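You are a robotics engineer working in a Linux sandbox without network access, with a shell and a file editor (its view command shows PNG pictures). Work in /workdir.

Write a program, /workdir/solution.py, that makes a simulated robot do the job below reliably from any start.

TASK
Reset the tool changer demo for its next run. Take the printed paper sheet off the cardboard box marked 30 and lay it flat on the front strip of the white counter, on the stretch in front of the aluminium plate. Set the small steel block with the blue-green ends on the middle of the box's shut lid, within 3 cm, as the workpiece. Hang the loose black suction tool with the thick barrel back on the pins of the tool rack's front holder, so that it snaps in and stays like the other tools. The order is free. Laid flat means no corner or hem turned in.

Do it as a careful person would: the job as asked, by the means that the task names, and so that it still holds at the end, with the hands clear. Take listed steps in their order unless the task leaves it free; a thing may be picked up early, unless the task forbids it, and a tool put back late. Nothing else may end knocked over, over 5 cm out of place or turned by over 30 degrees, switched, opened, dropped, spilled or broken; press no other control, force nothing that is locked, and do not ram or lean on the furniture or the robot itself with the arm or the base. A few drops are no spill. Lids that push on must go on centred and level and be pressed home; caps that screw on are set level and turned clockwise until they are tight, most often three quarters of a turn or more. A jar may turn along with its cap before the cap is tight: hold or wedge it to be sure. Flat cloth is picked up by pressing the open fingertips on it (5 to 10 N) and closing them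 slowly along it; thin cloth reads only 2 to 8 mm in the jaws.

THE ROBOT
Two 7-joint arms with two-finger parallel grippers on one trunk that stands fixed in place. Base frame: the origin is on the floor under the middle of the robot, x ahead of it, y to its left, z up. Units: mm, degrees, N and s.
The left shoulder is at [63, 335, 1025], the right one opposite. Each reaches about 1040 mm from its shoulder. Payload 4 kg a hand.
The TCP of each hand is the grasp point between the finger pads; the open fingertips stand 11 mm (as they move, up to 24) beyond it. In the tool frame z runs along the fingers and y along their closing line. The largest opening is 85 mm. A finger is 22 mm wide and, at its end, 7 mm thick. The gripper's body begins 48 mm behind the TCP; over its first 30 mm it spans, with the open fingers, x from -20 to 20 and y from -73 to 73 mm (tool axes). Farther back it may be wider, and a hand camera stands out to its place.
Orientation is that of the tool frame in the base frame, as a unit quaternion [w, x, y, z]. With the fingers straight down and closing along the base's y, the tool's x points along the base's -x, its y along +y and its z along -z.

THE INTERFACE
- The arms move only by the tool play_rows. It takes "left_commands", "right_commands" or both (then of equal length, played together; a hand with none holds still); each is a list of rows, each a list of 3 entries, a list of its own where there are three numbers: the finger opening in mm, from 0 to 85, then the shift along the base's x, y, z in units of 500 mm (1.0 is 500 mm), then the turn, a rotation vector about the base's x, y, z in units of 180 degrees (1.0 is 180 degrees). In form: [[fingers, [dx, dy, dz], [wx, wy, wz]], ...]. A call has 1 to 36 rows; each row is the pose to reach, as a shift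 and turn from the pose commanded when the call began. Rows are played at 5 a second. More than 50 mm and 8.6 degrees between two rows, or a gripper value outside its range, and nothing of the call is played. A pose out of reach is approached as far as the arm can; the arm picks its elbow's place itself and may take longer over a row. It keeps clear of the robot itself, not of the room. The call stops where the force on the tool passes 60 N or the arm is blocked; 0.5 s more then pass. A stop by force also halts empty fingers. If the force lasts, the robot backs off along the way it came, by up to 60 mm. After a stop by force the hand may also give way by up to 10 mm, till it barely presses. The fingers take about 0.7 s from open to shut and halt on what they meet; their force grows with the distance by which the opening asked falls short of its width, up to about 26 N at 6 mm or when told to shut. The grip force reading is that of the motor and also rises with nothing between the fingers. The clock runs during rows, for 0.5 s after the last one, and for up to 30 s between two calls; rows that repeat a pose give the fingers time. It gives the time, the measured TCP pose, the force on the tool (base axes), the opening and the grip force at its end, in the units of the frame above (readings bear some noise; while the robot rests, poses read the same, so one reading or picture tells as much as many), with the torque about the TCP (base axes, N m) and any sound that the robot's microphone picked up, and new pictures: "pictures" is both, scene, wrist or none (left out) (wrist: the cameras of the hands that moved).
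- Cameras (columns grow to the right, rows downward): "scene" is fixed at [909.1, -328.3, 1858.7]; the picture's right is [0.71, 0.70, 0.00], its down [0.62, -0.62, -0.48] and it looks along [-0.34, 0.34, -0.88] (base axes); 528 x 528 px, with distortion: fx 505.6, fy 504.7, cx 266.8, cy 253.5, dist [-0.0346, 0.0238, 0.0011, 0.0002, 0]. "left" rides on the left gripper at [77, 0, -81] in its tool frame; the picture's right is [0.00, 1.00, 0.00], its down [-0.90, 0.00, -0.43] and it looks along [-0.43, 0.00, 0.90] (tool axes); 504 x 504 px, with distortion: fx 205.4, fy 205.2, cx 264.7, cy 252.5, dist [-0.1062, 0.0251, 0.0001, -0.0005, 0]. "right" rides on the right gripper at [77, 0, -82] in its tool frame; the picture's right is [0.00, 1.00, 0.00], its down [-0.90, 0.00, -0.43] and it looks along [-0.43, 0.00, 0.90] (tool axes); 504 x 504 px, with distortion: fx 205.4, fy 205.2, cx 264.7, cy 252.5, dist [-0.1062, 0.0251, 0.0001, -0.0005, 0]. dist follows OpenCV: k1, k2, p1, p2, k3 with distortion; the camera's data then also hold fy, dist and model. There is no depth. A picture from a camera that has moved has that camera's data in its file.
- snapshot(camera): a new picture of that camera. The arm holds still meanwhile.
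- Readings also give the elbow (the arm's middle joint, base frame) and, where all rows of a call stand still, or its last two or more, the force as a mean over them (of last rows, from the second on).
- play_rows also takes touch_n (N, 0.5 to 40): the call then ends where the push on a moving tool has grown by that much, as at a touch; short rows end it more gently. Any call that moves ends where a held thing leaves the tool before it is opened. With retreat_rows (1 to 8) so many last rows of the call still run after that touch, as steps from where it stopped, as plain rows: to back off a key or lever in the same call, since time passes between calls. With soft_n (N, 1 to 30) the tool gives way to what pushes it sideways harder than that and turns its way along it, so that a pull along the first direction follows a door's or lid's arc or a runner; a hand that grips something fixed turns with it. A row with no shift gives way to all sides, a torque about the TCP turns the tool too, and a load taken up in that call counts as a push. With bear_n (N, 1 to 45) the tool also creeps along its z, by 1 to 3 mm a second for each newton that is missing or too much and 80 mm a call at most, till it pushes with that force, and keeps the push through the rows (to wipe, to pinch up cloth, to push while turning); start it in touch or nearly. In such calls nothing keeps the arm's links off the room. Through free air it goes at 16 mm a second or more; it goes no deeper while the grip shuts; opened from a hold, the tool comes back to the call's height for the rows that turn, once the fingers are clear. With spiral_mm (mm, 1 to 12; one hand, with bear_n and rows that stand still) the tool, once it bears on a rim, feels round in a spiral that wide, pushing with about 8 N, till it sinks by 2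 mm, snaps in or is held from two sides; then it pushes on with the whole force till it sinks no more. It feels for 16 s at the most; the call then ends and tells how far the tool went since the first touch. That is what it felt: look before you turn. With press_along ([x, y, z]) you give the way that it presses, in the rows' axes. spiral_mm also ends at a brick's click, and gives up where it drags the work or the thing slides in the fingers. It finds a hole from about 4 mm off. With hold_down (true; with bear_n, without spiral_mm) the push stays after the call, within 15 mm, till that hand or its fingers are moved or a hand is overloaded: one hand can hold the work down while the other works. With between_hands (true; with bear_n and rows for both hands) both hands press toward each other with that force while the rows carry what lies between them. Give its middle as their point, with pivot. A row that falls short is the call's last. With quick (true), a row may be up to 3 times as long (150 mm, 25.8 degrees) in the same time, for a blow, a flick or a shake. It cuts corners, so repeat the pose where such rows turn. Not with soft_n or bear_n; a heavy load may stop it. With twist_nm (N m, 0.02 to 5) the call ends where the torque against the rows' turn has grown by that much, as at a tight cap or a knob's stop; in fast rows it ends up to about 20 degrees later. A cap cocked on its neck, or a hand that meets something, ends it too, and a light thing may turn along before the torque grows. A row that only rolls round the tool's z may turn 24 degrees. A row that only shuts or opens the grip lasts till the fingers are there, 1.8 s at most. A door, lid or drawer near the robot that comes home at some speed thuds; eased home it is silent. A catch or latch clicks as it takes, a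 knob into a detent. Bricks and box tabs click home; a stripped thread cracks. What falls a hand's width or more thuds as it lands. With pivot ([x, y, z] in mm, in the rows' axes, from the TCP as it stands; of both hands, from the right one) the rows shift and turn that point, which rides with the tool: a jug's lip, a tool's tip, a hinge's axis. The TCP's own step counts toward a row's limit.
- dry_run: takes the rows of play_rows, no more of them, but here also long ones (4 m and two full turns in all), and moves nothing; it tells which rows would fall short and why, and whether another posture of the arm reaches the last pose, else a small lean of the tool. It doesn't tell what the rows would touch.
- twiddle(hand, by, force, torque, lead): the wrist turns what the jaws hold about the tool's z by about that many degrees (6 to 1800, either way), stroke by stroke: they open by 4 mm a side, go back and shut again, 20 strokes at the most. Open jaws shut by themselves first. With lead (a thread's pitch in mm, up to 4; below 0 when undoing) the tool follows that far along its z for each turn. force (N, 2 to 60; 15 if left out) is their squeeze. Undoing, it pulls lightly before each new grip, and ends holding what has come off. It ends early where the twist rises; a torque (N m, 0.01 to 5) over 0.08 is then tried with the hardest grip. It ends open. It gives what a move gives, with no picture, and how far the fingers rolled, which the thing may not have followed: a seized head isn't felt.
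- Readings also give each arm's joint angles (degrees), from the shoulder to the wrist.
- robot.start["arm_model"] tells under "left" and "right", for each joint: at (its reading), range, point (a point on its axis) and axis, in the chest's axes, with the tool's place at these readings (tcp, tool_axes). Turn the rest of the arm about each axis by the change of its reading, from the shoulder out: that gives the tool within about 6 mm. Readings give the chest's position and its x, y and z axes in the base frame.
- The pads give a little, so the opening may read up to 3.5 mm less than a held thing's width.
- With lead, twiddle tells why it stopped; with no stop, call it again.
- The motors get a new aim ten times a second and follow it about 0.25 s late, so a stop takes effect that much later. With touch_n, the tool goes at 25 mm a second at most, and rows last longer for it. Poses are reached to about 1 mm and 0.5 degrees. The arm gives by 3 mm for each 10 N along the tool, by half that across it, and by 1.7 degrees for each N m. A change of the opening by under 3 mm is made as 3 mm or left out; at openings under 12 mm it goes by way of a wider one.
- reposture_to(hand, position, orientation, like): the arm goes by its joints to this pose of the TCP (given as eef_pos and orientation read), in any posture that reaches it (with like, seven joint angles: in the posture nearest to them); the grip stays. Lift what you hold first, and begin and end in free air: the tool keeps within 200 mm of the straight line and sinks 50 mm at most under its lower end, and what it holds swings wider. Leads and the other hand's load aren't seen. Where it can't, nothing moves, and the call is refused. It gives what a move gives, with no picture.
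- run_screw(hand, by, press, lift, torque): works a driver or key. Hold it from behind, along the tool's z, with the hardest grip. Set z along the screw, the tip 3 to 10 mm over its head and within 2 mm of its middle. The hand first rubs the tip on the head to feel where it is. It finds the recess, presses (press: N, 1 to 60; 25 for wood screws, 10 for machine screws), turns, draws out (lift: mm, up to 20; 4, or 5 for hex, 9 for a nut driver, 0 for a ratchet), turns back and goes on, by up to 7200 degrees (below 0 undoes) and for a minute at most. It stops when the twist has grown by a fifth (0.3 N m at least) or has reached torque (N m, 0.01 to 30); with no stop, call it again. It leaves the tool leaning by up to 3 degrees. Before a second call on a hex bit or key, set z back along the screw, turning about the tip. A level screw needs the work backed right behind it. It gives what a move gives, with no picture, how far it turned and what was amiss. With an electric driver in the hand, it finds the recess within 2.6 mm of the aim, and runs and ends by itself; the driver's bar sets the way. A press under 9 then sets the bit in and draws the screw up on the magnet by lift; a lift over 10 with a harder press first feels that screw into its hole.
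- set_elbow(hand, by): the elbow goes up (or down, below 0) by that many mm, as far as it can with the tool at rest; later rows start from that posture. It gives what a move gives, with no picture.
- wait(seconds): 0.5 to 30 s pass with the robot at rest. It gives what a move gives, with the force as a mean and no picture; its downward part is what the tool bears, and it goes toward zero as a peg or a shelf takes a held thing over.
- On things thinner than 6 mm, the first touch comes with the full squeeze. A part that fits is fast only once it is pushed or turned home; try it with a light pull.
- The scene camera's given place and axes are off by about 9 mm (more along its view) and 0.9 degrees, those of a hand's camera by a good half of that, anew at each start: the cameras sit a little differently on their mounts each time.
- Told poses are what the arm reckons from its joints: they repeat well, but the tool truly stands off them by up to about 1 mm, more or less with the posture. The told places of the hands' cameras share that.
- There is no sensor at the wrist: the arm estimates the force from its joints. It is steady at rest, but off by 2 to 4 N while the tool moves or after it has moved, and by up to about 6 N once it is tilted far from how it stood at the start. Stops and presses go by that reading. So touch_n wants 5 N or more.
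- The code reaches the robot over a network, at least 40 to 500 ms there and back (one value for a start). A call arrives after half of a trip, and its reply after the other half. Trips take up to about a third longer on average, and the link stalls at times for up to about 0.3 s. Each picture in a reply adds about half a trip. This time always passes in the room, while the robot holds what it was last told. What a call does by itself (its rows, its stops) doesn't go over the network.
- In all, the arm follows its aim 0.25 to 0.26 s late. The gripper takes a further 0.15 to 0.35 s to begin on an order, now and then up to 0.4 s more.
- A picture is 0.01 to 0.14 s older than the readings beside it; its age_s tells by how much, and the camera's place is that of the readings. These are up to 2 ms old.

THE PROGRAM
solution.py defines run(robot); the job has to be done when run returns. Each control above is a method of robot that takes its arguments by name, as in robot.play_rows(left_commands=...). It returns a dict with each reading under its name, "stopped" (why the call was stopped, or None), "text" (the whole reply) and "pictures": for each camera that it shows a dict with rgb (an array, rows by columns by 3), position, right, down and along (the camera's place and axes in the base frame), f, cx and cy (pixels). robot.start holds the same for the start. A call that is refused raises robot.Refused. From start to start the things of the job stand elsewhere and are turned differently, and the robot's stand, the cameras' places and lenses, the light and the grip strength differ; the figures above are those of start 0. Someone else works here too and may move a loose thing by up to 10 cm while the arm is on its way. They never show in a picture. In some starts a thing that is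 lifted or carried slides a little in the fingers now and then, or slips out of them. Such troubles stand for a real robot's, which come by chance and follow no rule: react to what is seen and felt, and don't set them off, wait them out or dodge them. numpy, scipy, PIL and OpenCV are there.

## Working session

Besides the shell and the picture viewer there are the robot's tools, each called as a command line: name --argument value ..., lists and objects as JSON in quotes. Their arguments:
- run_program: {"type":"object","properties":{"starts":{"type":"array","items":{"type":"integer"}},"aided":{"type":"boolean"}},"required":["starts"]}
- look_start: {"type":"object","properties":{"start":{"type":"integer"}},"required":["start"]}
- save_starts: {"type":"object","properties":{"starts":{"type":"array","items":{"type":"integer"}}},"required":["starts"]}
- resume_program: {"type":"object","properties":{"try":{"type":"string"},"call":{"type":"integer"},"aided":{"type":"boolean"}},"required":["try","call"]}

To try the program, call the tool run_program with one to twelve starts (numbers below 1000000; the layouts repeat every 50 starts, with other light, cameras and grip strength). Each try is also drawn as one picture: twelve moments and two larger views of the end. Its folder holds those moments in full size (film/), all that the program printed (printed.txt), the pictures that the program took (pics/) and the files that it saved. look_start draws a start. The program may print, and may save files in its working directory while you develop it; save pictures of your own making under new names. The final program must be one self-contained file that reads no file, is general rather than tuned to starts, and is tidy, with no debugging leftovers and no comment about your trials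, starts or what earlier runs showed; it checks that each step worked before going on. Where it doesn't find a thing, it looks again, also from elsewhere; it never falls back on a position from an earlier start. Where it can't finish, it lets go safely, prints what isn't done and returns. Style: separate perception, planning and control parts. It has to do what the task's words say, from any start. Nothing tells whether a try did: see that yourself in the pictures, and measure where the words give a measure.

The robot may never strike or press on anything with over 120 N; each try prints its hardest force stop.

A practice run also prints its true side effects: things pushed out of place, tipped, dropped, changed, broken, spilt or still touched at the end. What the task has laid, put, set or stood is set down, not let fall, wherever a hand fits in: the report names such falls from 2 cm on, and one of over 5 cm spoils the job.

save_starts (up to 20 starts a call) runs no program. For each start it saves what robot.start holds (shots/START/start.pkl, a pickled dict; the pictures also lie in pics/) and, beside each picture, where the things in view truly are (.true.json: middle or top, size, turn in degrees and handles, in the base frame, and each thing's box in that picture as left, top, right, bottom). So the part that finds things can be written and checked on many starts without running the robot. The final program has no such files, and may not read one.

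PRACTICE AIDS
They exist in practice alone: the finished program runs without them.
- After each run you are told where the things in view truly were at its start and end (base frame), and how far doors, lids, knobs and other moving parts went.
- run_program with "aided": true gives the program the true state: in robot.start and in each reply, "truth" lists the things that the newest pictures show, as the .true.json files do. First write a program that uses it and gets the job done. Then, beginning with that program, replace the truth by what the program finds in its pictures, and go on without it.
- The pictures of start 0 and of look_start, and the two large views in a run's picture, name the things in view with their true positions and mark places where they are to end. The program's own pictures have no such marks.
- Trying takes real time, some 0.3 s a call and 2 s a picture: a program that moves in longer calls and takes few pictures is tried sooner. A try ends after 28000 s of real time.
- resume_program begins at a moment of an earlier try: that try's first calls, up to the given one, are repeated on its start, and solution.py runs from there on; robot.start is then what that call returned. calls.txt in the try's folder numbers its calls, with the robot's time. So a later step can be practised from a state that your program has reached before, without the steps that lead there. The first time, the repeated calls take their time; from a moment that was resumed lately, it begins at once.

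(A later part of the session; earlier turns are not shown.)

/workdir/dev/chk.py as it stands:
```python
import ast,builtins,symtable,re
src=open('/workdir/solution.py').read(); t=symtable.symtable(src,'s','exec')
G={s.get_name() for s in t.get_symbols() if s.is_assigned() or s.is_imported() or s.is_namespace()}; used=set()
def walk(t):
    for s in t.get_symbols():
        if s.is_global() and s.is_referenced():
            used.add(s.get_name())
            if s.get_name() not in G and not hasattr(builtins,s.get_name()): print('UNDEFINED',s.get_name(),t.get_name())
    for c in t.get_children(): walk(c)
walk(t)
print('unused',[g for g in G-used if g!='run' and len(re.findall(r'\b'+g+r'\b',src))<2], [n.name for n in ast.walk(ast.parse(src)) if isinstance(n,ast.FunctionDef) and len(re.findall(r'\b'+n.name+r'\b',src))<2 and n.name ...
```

```bash
cd /workdir && ls && ls dev runs | head -150 && wc -l src/*.py && cat dev/build.sh dev/toolonly.py dev/lg.sh
```

```text
__pycache__
all.txt
dev
pics
runs
shots
solution.py
src
start0
dev:
AB.pkl
S.npy
S2.npy
X.npy
X2.npy
aid.py
base.py
build.sh
c0r.npy
c17r.npy
cal.pkl
chk.py
dr.sh
drops.py
e1.py
e2.py
e3.py
e4.py
e5.py
e6.py
ed.py
ends.py
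fault.py
gcal.py
gcal2.py
kin.py
lg.sh
m1.py
m2.py
m3.py
m4.py
mkfault.py
mont.py
pt.py
quiet.py
seq.py
sm.py
solution_v034.py
solution_v039.py
src_v034
t1.py
t10.py
t11.py
t12.py
t13.py
t14.py
t15.py
t16.py
t17.py
t2.py
t3.py
t4.py
t5.py
t6.py
t7.py
t8.py
t9.py
tl.py
toolonly.py
vis.py
vm.py
vv.py
x1.py
x2.py
x3.py

runs:
002_start1
005_start0
006_start0
007_start0
008_start0
009_start17
010_start4
011_start4
012_start4
013_start4
014_start32
015_start32
016_start32
017_start11
017_start12
017_start16
017_start23
017_start34
017_start37
017_start39
017_start43
017_start48
017_start6
018_start16
019_start0
019_start37
019_start4
020_start0
020_start37
020_start4
021_start37
022_start4
023_start0
023_start32
023_start37
023_start43
023_start9
024_start1
024_start18
024_start21
024_start27
024_start6
024_start9
025_start0
025_start1
025_start21
025_start27
026_start13
026_start14
026_start20
026_start28
026_start34
026_start48
026_start59
026_start9
028_start1006
028_start1008
028_start1009
028_start1016
028_start15
028_start42
029_start1000
029_start1001
029_start1002
029_start1003
030_start1004
030_start1005
030_start1007
031_start1008
031_start1016
032_start1008
032_start1010
033_start1015
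033_start1018
034_start2002
034_start2019
034_start2022
034_start2024
034_start2025
034_start2026
034_start2029
034_start2030
  110 src/a_geometry.py
  412 src/b_perception.py
  240 src/c_planning.py
  151 src/d_control.py
  558 src/e_job.py
 1471 total
#!/bin/bash
# build.sh [dev] [extra files]
cd /workdir
if [ "$1" = dev ]; then shift; cat src/*.py dev/aid.py "$@" > solution.py; else cat src/*.py | grep -v '#DEV' > solution.py; fi
python3 -m py_compile solution.py && wc -l solution.py
python3 dev/chk.py

def _run(robot):
    place = Workplace(robot)
    pursue(place, place.survey, 3)
    for a in place.arms.values(): NOTE('mount', VEC(inv(np.mean(a.told_mounts, axis=0)) @ a.mount))
    NOTE('RESULT', pursue(place, ToolStep(place).advance, 5))
    pursue(place, place.park_both, 3)
#!/bin/bash
# lg.sh run [from] [to]
awk -v a=${2:-0} -v b=${3:-9999} '{n=substr($1,2)+0} n>=a&&n<=b {if($2=="dry_run"){c++; if(c>2) next} else c=0; print}' /workdir/runs/$1/log.txt | sed 's/(1 is at the shoulder)//; s/; the commanded pose is now the measured one//; s/(None, None)//; s/  */ /g; s/hand would fall short: row [0-9, ]*//' | cut -c1-170
```

```bash
cd /workdir && cat src/e_job.py
```

```text
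# ======================================================================================
# The job
# ======================================================================================
# Each step's advance() looks, and either sees its goal reached or makes one move toward it.


class Workplace:
    """Both arms and what they have seen: looks for things and moves them about."""

    def __init__(self, robot):
        self.arms = {side: Arm(robot, side) for side in ("left", "right")}
        self.start_shots = {side: (robot.start["pictures"][side], arm.pose) for side, arm in self.arms.items()}
        self.things = {}
        self.strip = None  # the middle of the front strip, in front of the plate
        self.engaged = None  # the arm whose hand is down at a thing or holds it
        self.load = None  # what it holds: its name, the grasp and where it was taken from
        self.failures = Counter()  # how often each hand has failed with each grasp

    def others(self, *names):
        return {name: pose for name, pose in self.things.items() if name in BOUNDS and name not in names}

    def park_both(self):
        for arm in self.arms.values():
            arm.park(self.others())
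        return True

    def use(self, side):
        """The arm on that side, with the other one out of its way."""
        for arm in self.arms.values():
            if arm.side != side:
                arm.park(self.others())
        return self.arms[side]

    # ---- looking

    def survey(self):
        """Calibrate the hand cameras, get a first idea of where things are, and find the strip."""
        views = []
        for arm in self.arms.values():
            side = arm.reach.outward
            overview = shift(450, 225 * side, COUNTER_HEIGHT + 350) @ turn(z=-10 * side) @ leaning(45)
            arm.unwind()
            arm.travel(overview, self.others())
            shots = [self.start_shots[arm.side], (arm.picture(), arm.pose)]
            arm.calibrate(shots)
            views += [arm.view_of(picture) for picture, _ in shots]
        for name, look in (("rack", "rack"), ("tool", "tool"), ("block", "block"),
                           ("sheet", "sheet on lid"), ("box", "sheet on lid")):
            pose = find(views, LOOKS[look]._replace(threshold=0.3))
            CHECK(name, pose)  #DEV
            if pose is not None:
                self.things[name] = pose
        rack = self.measure_rack()
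        for y in (-100, 100, -250):
            view = self.look_down_on(np.array([450, y, COUNTER_HEIGHT]), 400, (-18, -12))
            edge = view and find_counter_edge(view)
            if edge is not None:
                self.strip = edge @ shift(12 + STRIP_DEPTH / 2, placed(inv(edge), spot(rack))[1] + np.mean(PLATE_SPAN))
                return True
        raise Setback("the counter's edge is not to be seen")

    def look_at(self, target, offsets, side):
        """A view of the target from the first of the offsets that the hand can reach, or None."""
        arm = self.arms[side]
        goal = arm.reach.viewpoint(arm.mount, target, offsets, self.others())
        if goal is not None and target[1] * arm.reach.outward > -FARTHEST_ACROSS:
            with suppress(NoWay):
                self.use(side).travel(goal, self.others())
                return arm.look()
        return None

    def look_down_on(self, target, distance, slants, nearer_hand=True):
        for side in ("left", "right") if (target[1] > 0) == nearer_hand else ("right", "left"):
            facing = turn(z=self.arms[side].reach.bearing(target))
            view = self.look_at(target, [placed(facing @ turn(y=-slant), (0, 0, distance)) for slant in slants], side)
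            if view is not None:
                return view
        return None

    def views_along_counter(self, first):
        """Overviews of the whole counter, beginning near the given point."""
        stations = np.concatenate([lattice(560, (-520, -260, -10, 250), COUNTER_HEIGHT + 100),
                                   lattice(760, (130, -130, -330), COUNTER_HEIGHT + 100)])
        return filter(None, (self.look_down_on(station, 300, (20, 35, 50))
                             for station in stations[norm(stations - first, axis=1).argsort()]))

    def likely_places(self, name, looks):
        """Where the thing was last seen, then wherever a search along the counter shows its like."""
        if name in self.things:
            yield self.things[name]
            yield shift(-50, -40, 50) @ self.things[name]
        for view in self.views_along_counter(spot(self.things.get(name, shift(y=-300)))):
            yield from (pose for pose in (find([view], LOOKS[look]) for look in looks) if pose is not None)

    def sight(self, guess, looks, slants):
        """The pose of a thing near the guess, which of the looks it has and the view that shows it, or None."""
        for view in filter(None, (self.look_down_on(spot(guess), 230, slants, nearer) for nearer in (True, False))):
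            for look in looks:
                pose = find([view], LOOKS[look])
                if pose is not None and apart(pose, guess)[0] < 150:
                    return pose, look, view
        return None

    def locate(self, name, looks, slants=(15, 30, 45, 60)):
        """Search for the thing till it is sighted; if it lies well aside, a second view is aimed at it."""
        for guess in self.likely_places(name, looks):
            sighting = self.sight(guess, looks, slants)
            if sighting and apart(sighting[0], guess)[0] > 55:
                sighting = self.sight(sighting[0], looks, slants) or sighting
            if sighting:
                self.things[name] = sighting[0]
                CHECK(name, sighting[0])  #DEV
                return sighting
        raise Setback(f"the {name} is nowhere to be seen")

    def measure_rack(self):
        """The rack's exact pose, from over its left side, where the pins stand against the counter."""
        rack, _, _ = self.locate("rack", ["rack"], slants=(35, 50))
        views = []
        for offset in ((-85, 55, 90), (-35, 40, 75), (-55, 70, 55)):
            offsets = [placed(attitude(rack), offset) - (back, 0, 0) for back in (0, 15, 30, 50)]
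            views += filter(None, [self.look_at(placed(rack, (0, 20, -20)), offsets, "right")])
            rack = find_holder(views, rack) if views else None
            if rack is None:
                raise Setback("the front holder's pins are not to be seen")
            self.things["rack"] = rack
            CHECK("rack", rack)  #DEV
        return rack

    def clear_place(self, along, side, inward=0):
        """A place on the front strip, turned to suit the arm on that side."""
        point = placed(self.strip, (inward, along, 0))
        return shift(*point) @ turn(z=self.arms[side].reach.bearing(point))

    def block_stopovers(self):
        """Places beside the sheet's stretch from which the left hand can take the block to the box."""
        stops = [self.clear_place(along, "left") for along in (-190, 210)]
        return [(100 + apart(stop, self.things["block"])[0] / 10, stop) for stop in stops]

    # ---- handling

    def choose(self, name, options):
        """The cheapest of the transfers that an arm can do, or None; grasps that have failed cost more."""
        things, opening = self.others(name), OPENINGS[name]
        for option in sorted(options, key=lambda way: way.cost + 8 * self.failures[way.side, way.grasp.tobytes()]):
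            arm = self.arms[option.side]
            pick, place = self.things[name] @ option.grasp, option.goal @ option.grasp
            if workable(arm.reach, pick, opening, things) and workable(arm.reach, place, opening, things):
                path = carry_path(arm.reach, name, option.grasp, HOVER @ pick, arrival(option.goal) @ place, things)
                if path and arm.can_follow(arm.reach.sweep(arm.aim, pick) + path):
                    return option
        return None

    def approach(self, name, arm, hand, opening):
        """Stop short of a hand pose at the thing, and make sure by a last look that it is still in its place."""
        arm.travel(hand @ APPROACH, self.others(), opening)
        if not still_there(arm.look(), name, self.things[name]):
            raise Setback(f"the {name} is no longer where it was")

    def drag(self, name, arm, press, way, gap, lag):
        """From a gap over the pressing pose, lower the fingertips onto the thing and draw it along."""
        self.engaged = arm
        arm.move(shift(z=gap) @ press)
        if not arm.lower_to_touch(step=1, farthest=gap + 6, lag=lag):
            raise Setback(f"the fingertips did not meet the {name}")
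        NOTE('drag', name, arm.pose[2, 3] - press[2, 3], way)  #DEV
        arm.move(shift(*way) @ arm.aim, step=2)
        self.things[name] = shift(*way) @ self.things[name]
        self.draw_back(arm, shift(z=30) @ arm.aim)

    def nudge_block(self, angles=range(0, 360, 15)):
        """Rest shut fingertips on the block and draw them toward the open; tells whether a hand could get there."""
        block, things = self.things["block"], self.others("block")
        for swing, lean, arm in product((0, 35, -35), (35, 20, 50), self.arms.values()):
            facing = turn(z=arm.reach.bearing(spot(block)) + swing)
            press = shift(*spot(block)) @ shift(z=BLOCK_HEIGHT) @ facing @ fingertip_press(lean, 0)
            if workable(arm.reach, press, 0, things) and arm.can_follow(arm.reach.sweep(arm.aim, press)):
                self.approach("block", self.use(arm.side), press, OPENINGS["block"])
                arm.set_fingers(0)
                self.drag("block", arm, press, way_into_open(block, angles, self.strip, things), gap=22, lag=2.8)
                return True
        return False

    def grip(self, name, arm, grasp):
        """From the approach pose: go in, unless the fingers come down on something, and shut them."""
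        self.engaged, self.load = arm, (name, grasp, self.things[name])
        arm.move(self.things[name] @ grasp, step=8)
        NOTE('in', *apart(arm.aim, arm.pose))  #DEV
        if not agree(arm.aim, arm.pose, 4, 4):
            raise Setback(f"the fingers met something on their way to the {name}")
        arm.set_fingers(0)
        NOTE('grip', arm.width)  #DEV
        self.check_grip(name, arm)

    def pick(self, name, arm, grasp):
        """Grip the thing and lift it a little."""
        self.approach(name, arm, self.things[name] @ grasp, OPENINGS[name])
        self.grip(name, arm, grasp)
        arm.move(HOVER @ arm.aim, step=6)
        self.check_grip(name, arm)

    @staticmethod
    def check_grip(name, arm):
        if not arm.is_holding():
            raise Setback(f"the {name} is not in the fingers")

    def carry(self, name, arm, grasp, goal):
        """Take a held thing to the goal, no higher than the things on the way call for."""
        path = carry_path(arm.reach, name, grasp, arm.aim, goal @ grasp, self.others(name))
        if path is None:
            raise Setback(f"no free way for the {name}")
        try:
            arm.follow(path)
        finally:
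            last_held = arm.aim @ inv(grasp)
            self.things[name] = shift(z=LOOKS[name].height - last_held[2, 3]) @ last_held

    def transfer(self, name, options):
        """Pick the thing up and set it down as the best of the options says."""
        for arm in self.arms.values():
            arm.ease_joints()
        option = self.choose(name, options)
        if option is None:
            for arm in self.arms.values():
                arm.unwind()
            if name == "block" and is_hemmed_in(self.things[name], self.others(name), 75):
                self.nudge_block()
            raise Setback(f"no hand could take the {name} where it lay")
        NOTE(option)  #DEV
        arm = self.use(option.side)
        try:
            self.pick(name, arm, option.grasp)
            self.carry(name, arm, option.grasp, arrival(option.goal) @ option.goal)
            self.check_grip(name, arm)
        except Setback:
            self.failures[option.side, option.grasp.tobytes()] += 1
            raise
        self.set_down(name, arm, option.grasp)

    def set_down(self, name, arm, grasp):
        """Lower the thing till it is felt to rest, then let go and draw back."""
        if not arm.lower_to_touch(step=2, farthest=arm.aim[2, 3] - COUNTER_HEIGHT, lag=2.8):
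            raise Setback(f"there is nothing under the {name} to set it on")
        self.things[name] = arm.pose @ inv(grasp)
        NOTE('down', self.things[name][2, 3])  #DEV
        arm.ease_open(min(arm.width + 17, FULLY_OPEN))
        self.draw_back(arm, arm.aim @ APPROACH)

    def draw_back(self, arm, pose):
        self.load = None
        arm.move(pose, step=8)
        self.engaged = None

    def recover(self):
        """After a setback: put back what a hand still holds, or else set it down, and draw that hand clear."""
        arm = self.engaged
        if self.load:
            name, grasp, origin = self.load
            with suppress(Setback):
                arm.settle()
                if arm.is_holding() and not agree(arm.aim, origin @ grasp, 20, 5):
                    self.carry(name, arm, grasp, arrival(origin) @ origin)
            arm.settle()
            if arm.is_holding():
                self.set_down(name, arm, grasp)
        if self.engaged:
            self.engaged = self.load = None
            arm.set_fingers(min(arm.width + 15, FULLY_OPEN) if arm.opening == 0 else arm.opening)
            arm.move(shift(z=15) @ arm.aim @ APPROACH)


class SheetStep:
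    """Slide the sheet over the box's front, take it by the overhang and lay it on the strip."""

    goal = "the sheet is laid flat on the counter's front strip"

    def __init__(self, place):
        self.place = place
        self.taken_off = False

    def advance(self):
        place = self.place
        if not self.taken_off:
            self.clear_stretch()
        sheet, look, view = place.locate("sheet", ["sheet on lid", "sheet"], slants=(40, 50, 60))
        if look == "sheet on lid":
            self.take_off_box(sheet, view)
        elif self.in_place(sheet):
            return True
        else:
            self.slide(spot(sheet), spot(place.strip) - spot(sheet))
        return False

    def clear_stretch(self):
        """Put the block aside if it lies where the sheet is to go."""
        place = self.place
        view = place.look_down_on(placed(place.strip, (30, 0, 0)), 260, (15, 30))
        block = view and find([view], LOOKS["block"])
        CHECK("block", block)  #DEV
        if block is not None:
            place.things["block"] = block
            if -135 < placed(inv(place.strip), spot(block))[1] < 175:
                place.locate("block", ["block"])
                place.transfer("block", block_transfers(place.block_stopovers()))

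    def in_place(self, sheet):
        """Whether all four corners lie on the strip and in front of the plate."""
        corners = np.abs(placed(inv(self.place.strip), sheet_corners(sheet)))
        return np.all(corners[:, :2] < (STRIP_DEPTH / 2 - 15, np.ptp(PLATE_SPAN) / 2 - 10))

    def take_off_box(self, sheet, view):
        """Slide the sheet forward or, once enough of it overhangs the box, carry it to the strip."""
        box = find_box_under(view, sheet)
        CHECK("box", box)  #DEV
        if box is None:  # the sheet hides the whole lid
            box = shift(*spot(sheet)) @ attitude(near_edge(sheet, self.place.strip))
        self.place.things["box"] = box
        edge = near_edge(sheet, box)
        overhang = -placed(inv(box), spot(edge))[0] - BOX_HALF[0]
        NOTE('overhang', overhang)  #DEV
        if overhang < 22:
            self.slide(spot(sheet) + 30 * box[:3, 0], (overhang - 33) * box[:3, 0])
        else:
            self.lay_down(self.pinch(edge), apart(edge, sheet)[0])

    def slide(self, point, way):
        """Rest two fingertips on the sheet, lightly enough not to crease it, and draw it along."""
        arm = self.place.use("left")
        press = shift(*point) @ attitude(self.place.strip) @ fingertip_press(35, FULLY_OPEN)
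        self.place.approach("sheet", arm, press, FULLY_OPEN)
        self.place.drag("sheet", arm, press, way, gap=6, lag=1.25)

    def pinch(self, edge):
        """Scoop up the overhanging edge with the lower finger while the upper one comes down on it."""
        arm = self.place.use("left")
        arm.park(self.place.others())
        arm.travel(edge @ shift(-35, 0, -28) @ sheet_pinch(26, 46), self.place.others(), 46)
        self.place.engaged = arm
        for depth, opening in ((32, 46), (20, 30), (12, 14), (6, 0)):
            arm.opening = opening
            arm.move(edge @ shift(13, 0, -depth) @ sheet_pinch(26, opening), step=8)
        arm.set_fingers(0)
        NOTE('pinch', arm.width)  #DEV
        if arm.width < 0.4:
            arm.set_fingers(30)
            arm.move(shift(*-35 * edge[:3, 0]) @ arm.aim)
            raise Setback("the sheet is not in the fingers")
        return arm

    def lay_down(self, arm, half_length):
        """Let the far edge touch first, lower the held edge, then roll the fingers out from under it."""
        landing = self.place.strip @ shift(15 - half_length, 0, 3)
        self.taken_off, self.place.things["sheet"] = True, self.place.strip @ shift(x=60)
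        arm.move(shift(-10, 0, 25) @ arm.aim, step=8)
        arm.move(landing @ shift(20, 0, 90) @ sheet_pinch(30, 0), step=15)
        arm.move(landing @ shift(10, 0, 40) @ sheet_pinch(30, 0), step=8)
        arm.move(landing @ sheet_pinch(40, 0), step=5)
        for slope, opening in ((40, 16), (50, 24), (60, 30), (70, 30), (80, 30)):
            arm.opening = opening
            arm.move(landing @ shift(x=20 - slope / 2) @ sheet_pinch(slope, opening), step=2)
        arm.move(landing @ shift(-60, 0, 2) @ sheet_pinch(80, 30), step=5)
        self.place.draw_back(arm, shift(z=60) @ arm.aim)


class BlockStep:
    """Set the block on the middle of the lid, by way of a stop on the counter if one grasp won't do."""

    goal = "the block is set on the middle of the box's lid"

    def __init__(self, place):
        self.place = place
        self.righting_moves_left = 9

    def advance(self):
        place = self.place
        box, _, view = place.locate("box", ["box"], slants=(40, 50, 60))
        block = find([view], LOOKS["block on lid"])
        CHECK("block", block)  #DEV
        if block is not None and np.all(np.abs(placed(inv(box), spot(block))[:2]) < BOX_HALF + 5):
            place.things["block"] = block
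            if apart(block, box)[0] < 18:
                return True
        elif not self.get_upright():
            return False
        facing = shift(*spot(box)) @ attitude(place.strip)
        on_lid = [(abs(yaw) / 5, facing @ turn(z=yaw)) for yaw in range(-45, 46, 15)]
        place.transfer("block", block_transfers(on_lid + place.block_stopovers()))
        return False

    def get_upright(self):
        """Whether the block is found upright on the counter; if a fall has left it otherwise, work on that."""
        place = self.place
        try:
            block, _, view = place.locate("block", ["block"])
        except Setback:
            place.locate("block", ["block on end"])
            place.nudge_block(angles=(0, 180))
            return False
        may_lean = is_hemmed_in(block, place.others("block"), 32)
        if not self.righting_moves_left or not (may_lean or is_overturned(view, block)):
            return True
        self.righting_moves_left -= 1
        if may_lean:
            return not place.nudge_block()
        self.turn_over(block)
        return False

    def turn_over(self, block):
        """For a block that has fallen on its back: lay it square before the left arm, or from there tip it over."""
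        ready = self.place.clear_place(-230, "left", inward=30)
        if any(agree(block @ turn(z=way), ready, 20, 20) for way in (90, -90)):
            self.place.transfer("block", block_rightings(self.place.clear_place(260, "left", inward=-85)))
        else:
            self.place.transfer("block", block_transfers([(0, ready)] + self.place.block_stopovers(), (1, 3)))


class ToolStep:
    """Turn the tool on the counter till it can be taken by its head, then push it onto the pins."""

    goal = "the suction tool is snapped onto the rack's front holder"

    def __init__(self, place):
        self.place = place
        self.at_rack = False

    def advance(self):
        place, arm = self.place, self.place.arms["right"]
        seat = place.things["rack"] @ SEAT_TILT
        if self.at_rack:
            tool = self.inspect(seat, [(-70, 110, 40), (-90, 100, 50), (-120, 100, 50)])
            NOTE('hung', tool is not None and VEC(inv(seat) @ tool))  #DEV
            if tool is not None and agree(tool, seat, 6, 6) and abs(turn_vector(inv(seat) @ tool)[0]) < 3:
                return True
            if tool is not None and agree(tool, seat, 15, 15):
                self.push_home(arm, tool, seat)
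                return False
            self.at_rack = False
            seat = place.measure_rack() @ SEAT_TILT
        rough, _, _ = place.locate("tool", ["tool"])
        tool = self.inspect(rough, [(0, 115, 90), (-40, 95, 100), (40, 95, 100), (0, 70, 120)])
        if tool is not None and workable(arm.reach, tool @ HANGING_GRASP, OPENINGS["tool"], place.others("tool")):
            place.things["tool"] = tool
            self.hang(place.use("right"), seat)
        else:
            tool = place.things["tool"] = rough if tool is None else tool
            place.transfer("tool", tool_transfers(tool, [place.clear_place(-300, "right")]))
        return False

    def inspect(self, rough, offsets):
        """The tool's exact pose from a look at its end face, or None."""
        view = self.place.look_at(spot(rough), placed(attitude(rough), offsets), "right")
        tool = None if view is None else find_head(view, rough)
        CHECK("tool", tool)  #DEV
        return tool

    def hang(self, arm, seat):
        """Carry the tool to the holder and snap it in; if that fails, draw it off the pins again."""
        self.place.pick("tool", arm, HANGING_GRASP)
        self.see_held(arm)
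        self.place.carry("tool", arm, HANGING_GRASP, seat @ shift(z=40))
        self.at_rack, before_pins = True, arm.aim
        try:
            self.snap_in(arm, seat, self.feel_for_pins(arm, seat, self.line_up(arm, seat)))
        except Setback:
            arm.move(before_pins, step=4)
            raise
        self.let_go(arm, seat)

    def push_home(self, arm, tool, seat):
        """Take hold of a tool that hangs loose on the pins and snap it in."""
        arm.travel(tool @ HANGING_GRASP @ APPROACH, self.place.others(), 58)
        self.place.grip("tool", arm, HANGING_GRASP)
        try:
            self.snap_in(arm, seat, seat @ HANGING_GRASP)
        finally:
            self.let_go(arm, seat)

    def let_go(self, arm, seat):
        arm.ease_open(58)
        self.place.things["tool"] = seat
        self.place.draw_back(arm, arm.aim @ APPROACH)

    @staticmethod
    def see_held(arm):
        """The exact pose of the tool in the hand."""
        expected = arm.pose @ inv(HANGING_GRASP)
        tool = find_head(arm.look(masked=False), expected)
        CHECK("tool", tool)  #DEV
        if tool is None or not agree(tool, expected, 12, 15):
            raise Setback("the tool has shifted in the fingers")
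        NOTE('in hand', VEC(inv(expected) @ tool))  #DEV
        return tool

    def line_up(self, arm, seat):
        """Bring the holes just before the pins by sight; gives the hand pose that would seat the tool."""
        ready = seat @ shift(z=18)
        for _ in range(4):
            tool = self.see_held(arm)
            grasp, miss = inv(tool) @ arm.aim, placed(inv(ready), spot(tool))
            NOTE('ready', VEC(inv(ready) @ tool))  #DEV
            if norm(miss[:2]) < 0.7 and agree(tool, ready, 2.5, 1.2):
                break
            arm.move(ready @ grasp, step=5)
        return seat @ grasp

    @staticmethod
    def feel_for_pins(arm, seat, home):
        """Bear lightly on the pins' tips and circle till they enter; gives the corrected seating pose."""
        def at(x, y, out):
            return shift(*seat[:3, :3] @ (x, y, out)) @ home

        arm.move(at(0, 0, 9.5), step=1.5)
        for radius in (0, 1.5, 2.5, 3.5, 4.5, 5.5):
            if radius:
                arm.follow([at(radius * np.cos(a), radius * np.sin(a), 9.5) for a in np.linspace(0, 2 * np.pi, 16)]
                           + [at(0, 0, 9.5)])
            x, y, out = (spot(arm.pose) - spot(home)) @ seat[:3, :3]
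            NOTE('feel', radius, x, y, out)  #DEV
            if out < 11.5:
                return at(x, y, 0)
        raise Setback("the pins did not find the tool's holes")

    def snap_in(self, arm, seat, home):
        """Push ever harder, by aiming the springy arm beyond the seat, till the catch is heard."""
        for beyond in (0, 12, 18, 22, 26, 32):
            arm.move(shift(*-beyond * seat[:3, 2]) @ home, step=2)
            NOTE('push', beyond, (spot(arm.pose) - spot(home)) @ seat[:3, 2])  #DEV
            if "snap" in arm.text or "click" in arm.text:
                break
        arm.move(home, step=3)
        tool = self.see_held(arm)
        NOTE('seated', VEC(inv(seat) @ tool))  #DEV
        if not agree(tool, seat, 5, 6):
            raise Setback("the tool did not go onto the pins")


def pursue(place, advance, attempts):
    """Repeat a step's look-and-act cycle till it sees its goal reached."""
    for _ in range(attempts):
        try:
            place.recover()
            if advance():
                return True
        except Setback as setback:
            print(f"Setback: {setback}.")
    return False


def run(robot):
    place = Workplace(robot)
    steps = [SheetStep(place), BlockStep(place), ToolStep(place)]
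    done = [False] * len(steps)
    if pursue(place, place.survey, 3):
        for attempts in (18, 8):  # the second round checks that everything still holds
            done = [pursue(place, step.advance, attempts) for step in steps]
    pursue(place, place.park_both, 3)
    for step, reached in zip(steps, done):
        print(("Done: " if reached else "Not done: ") + step.goal)
```

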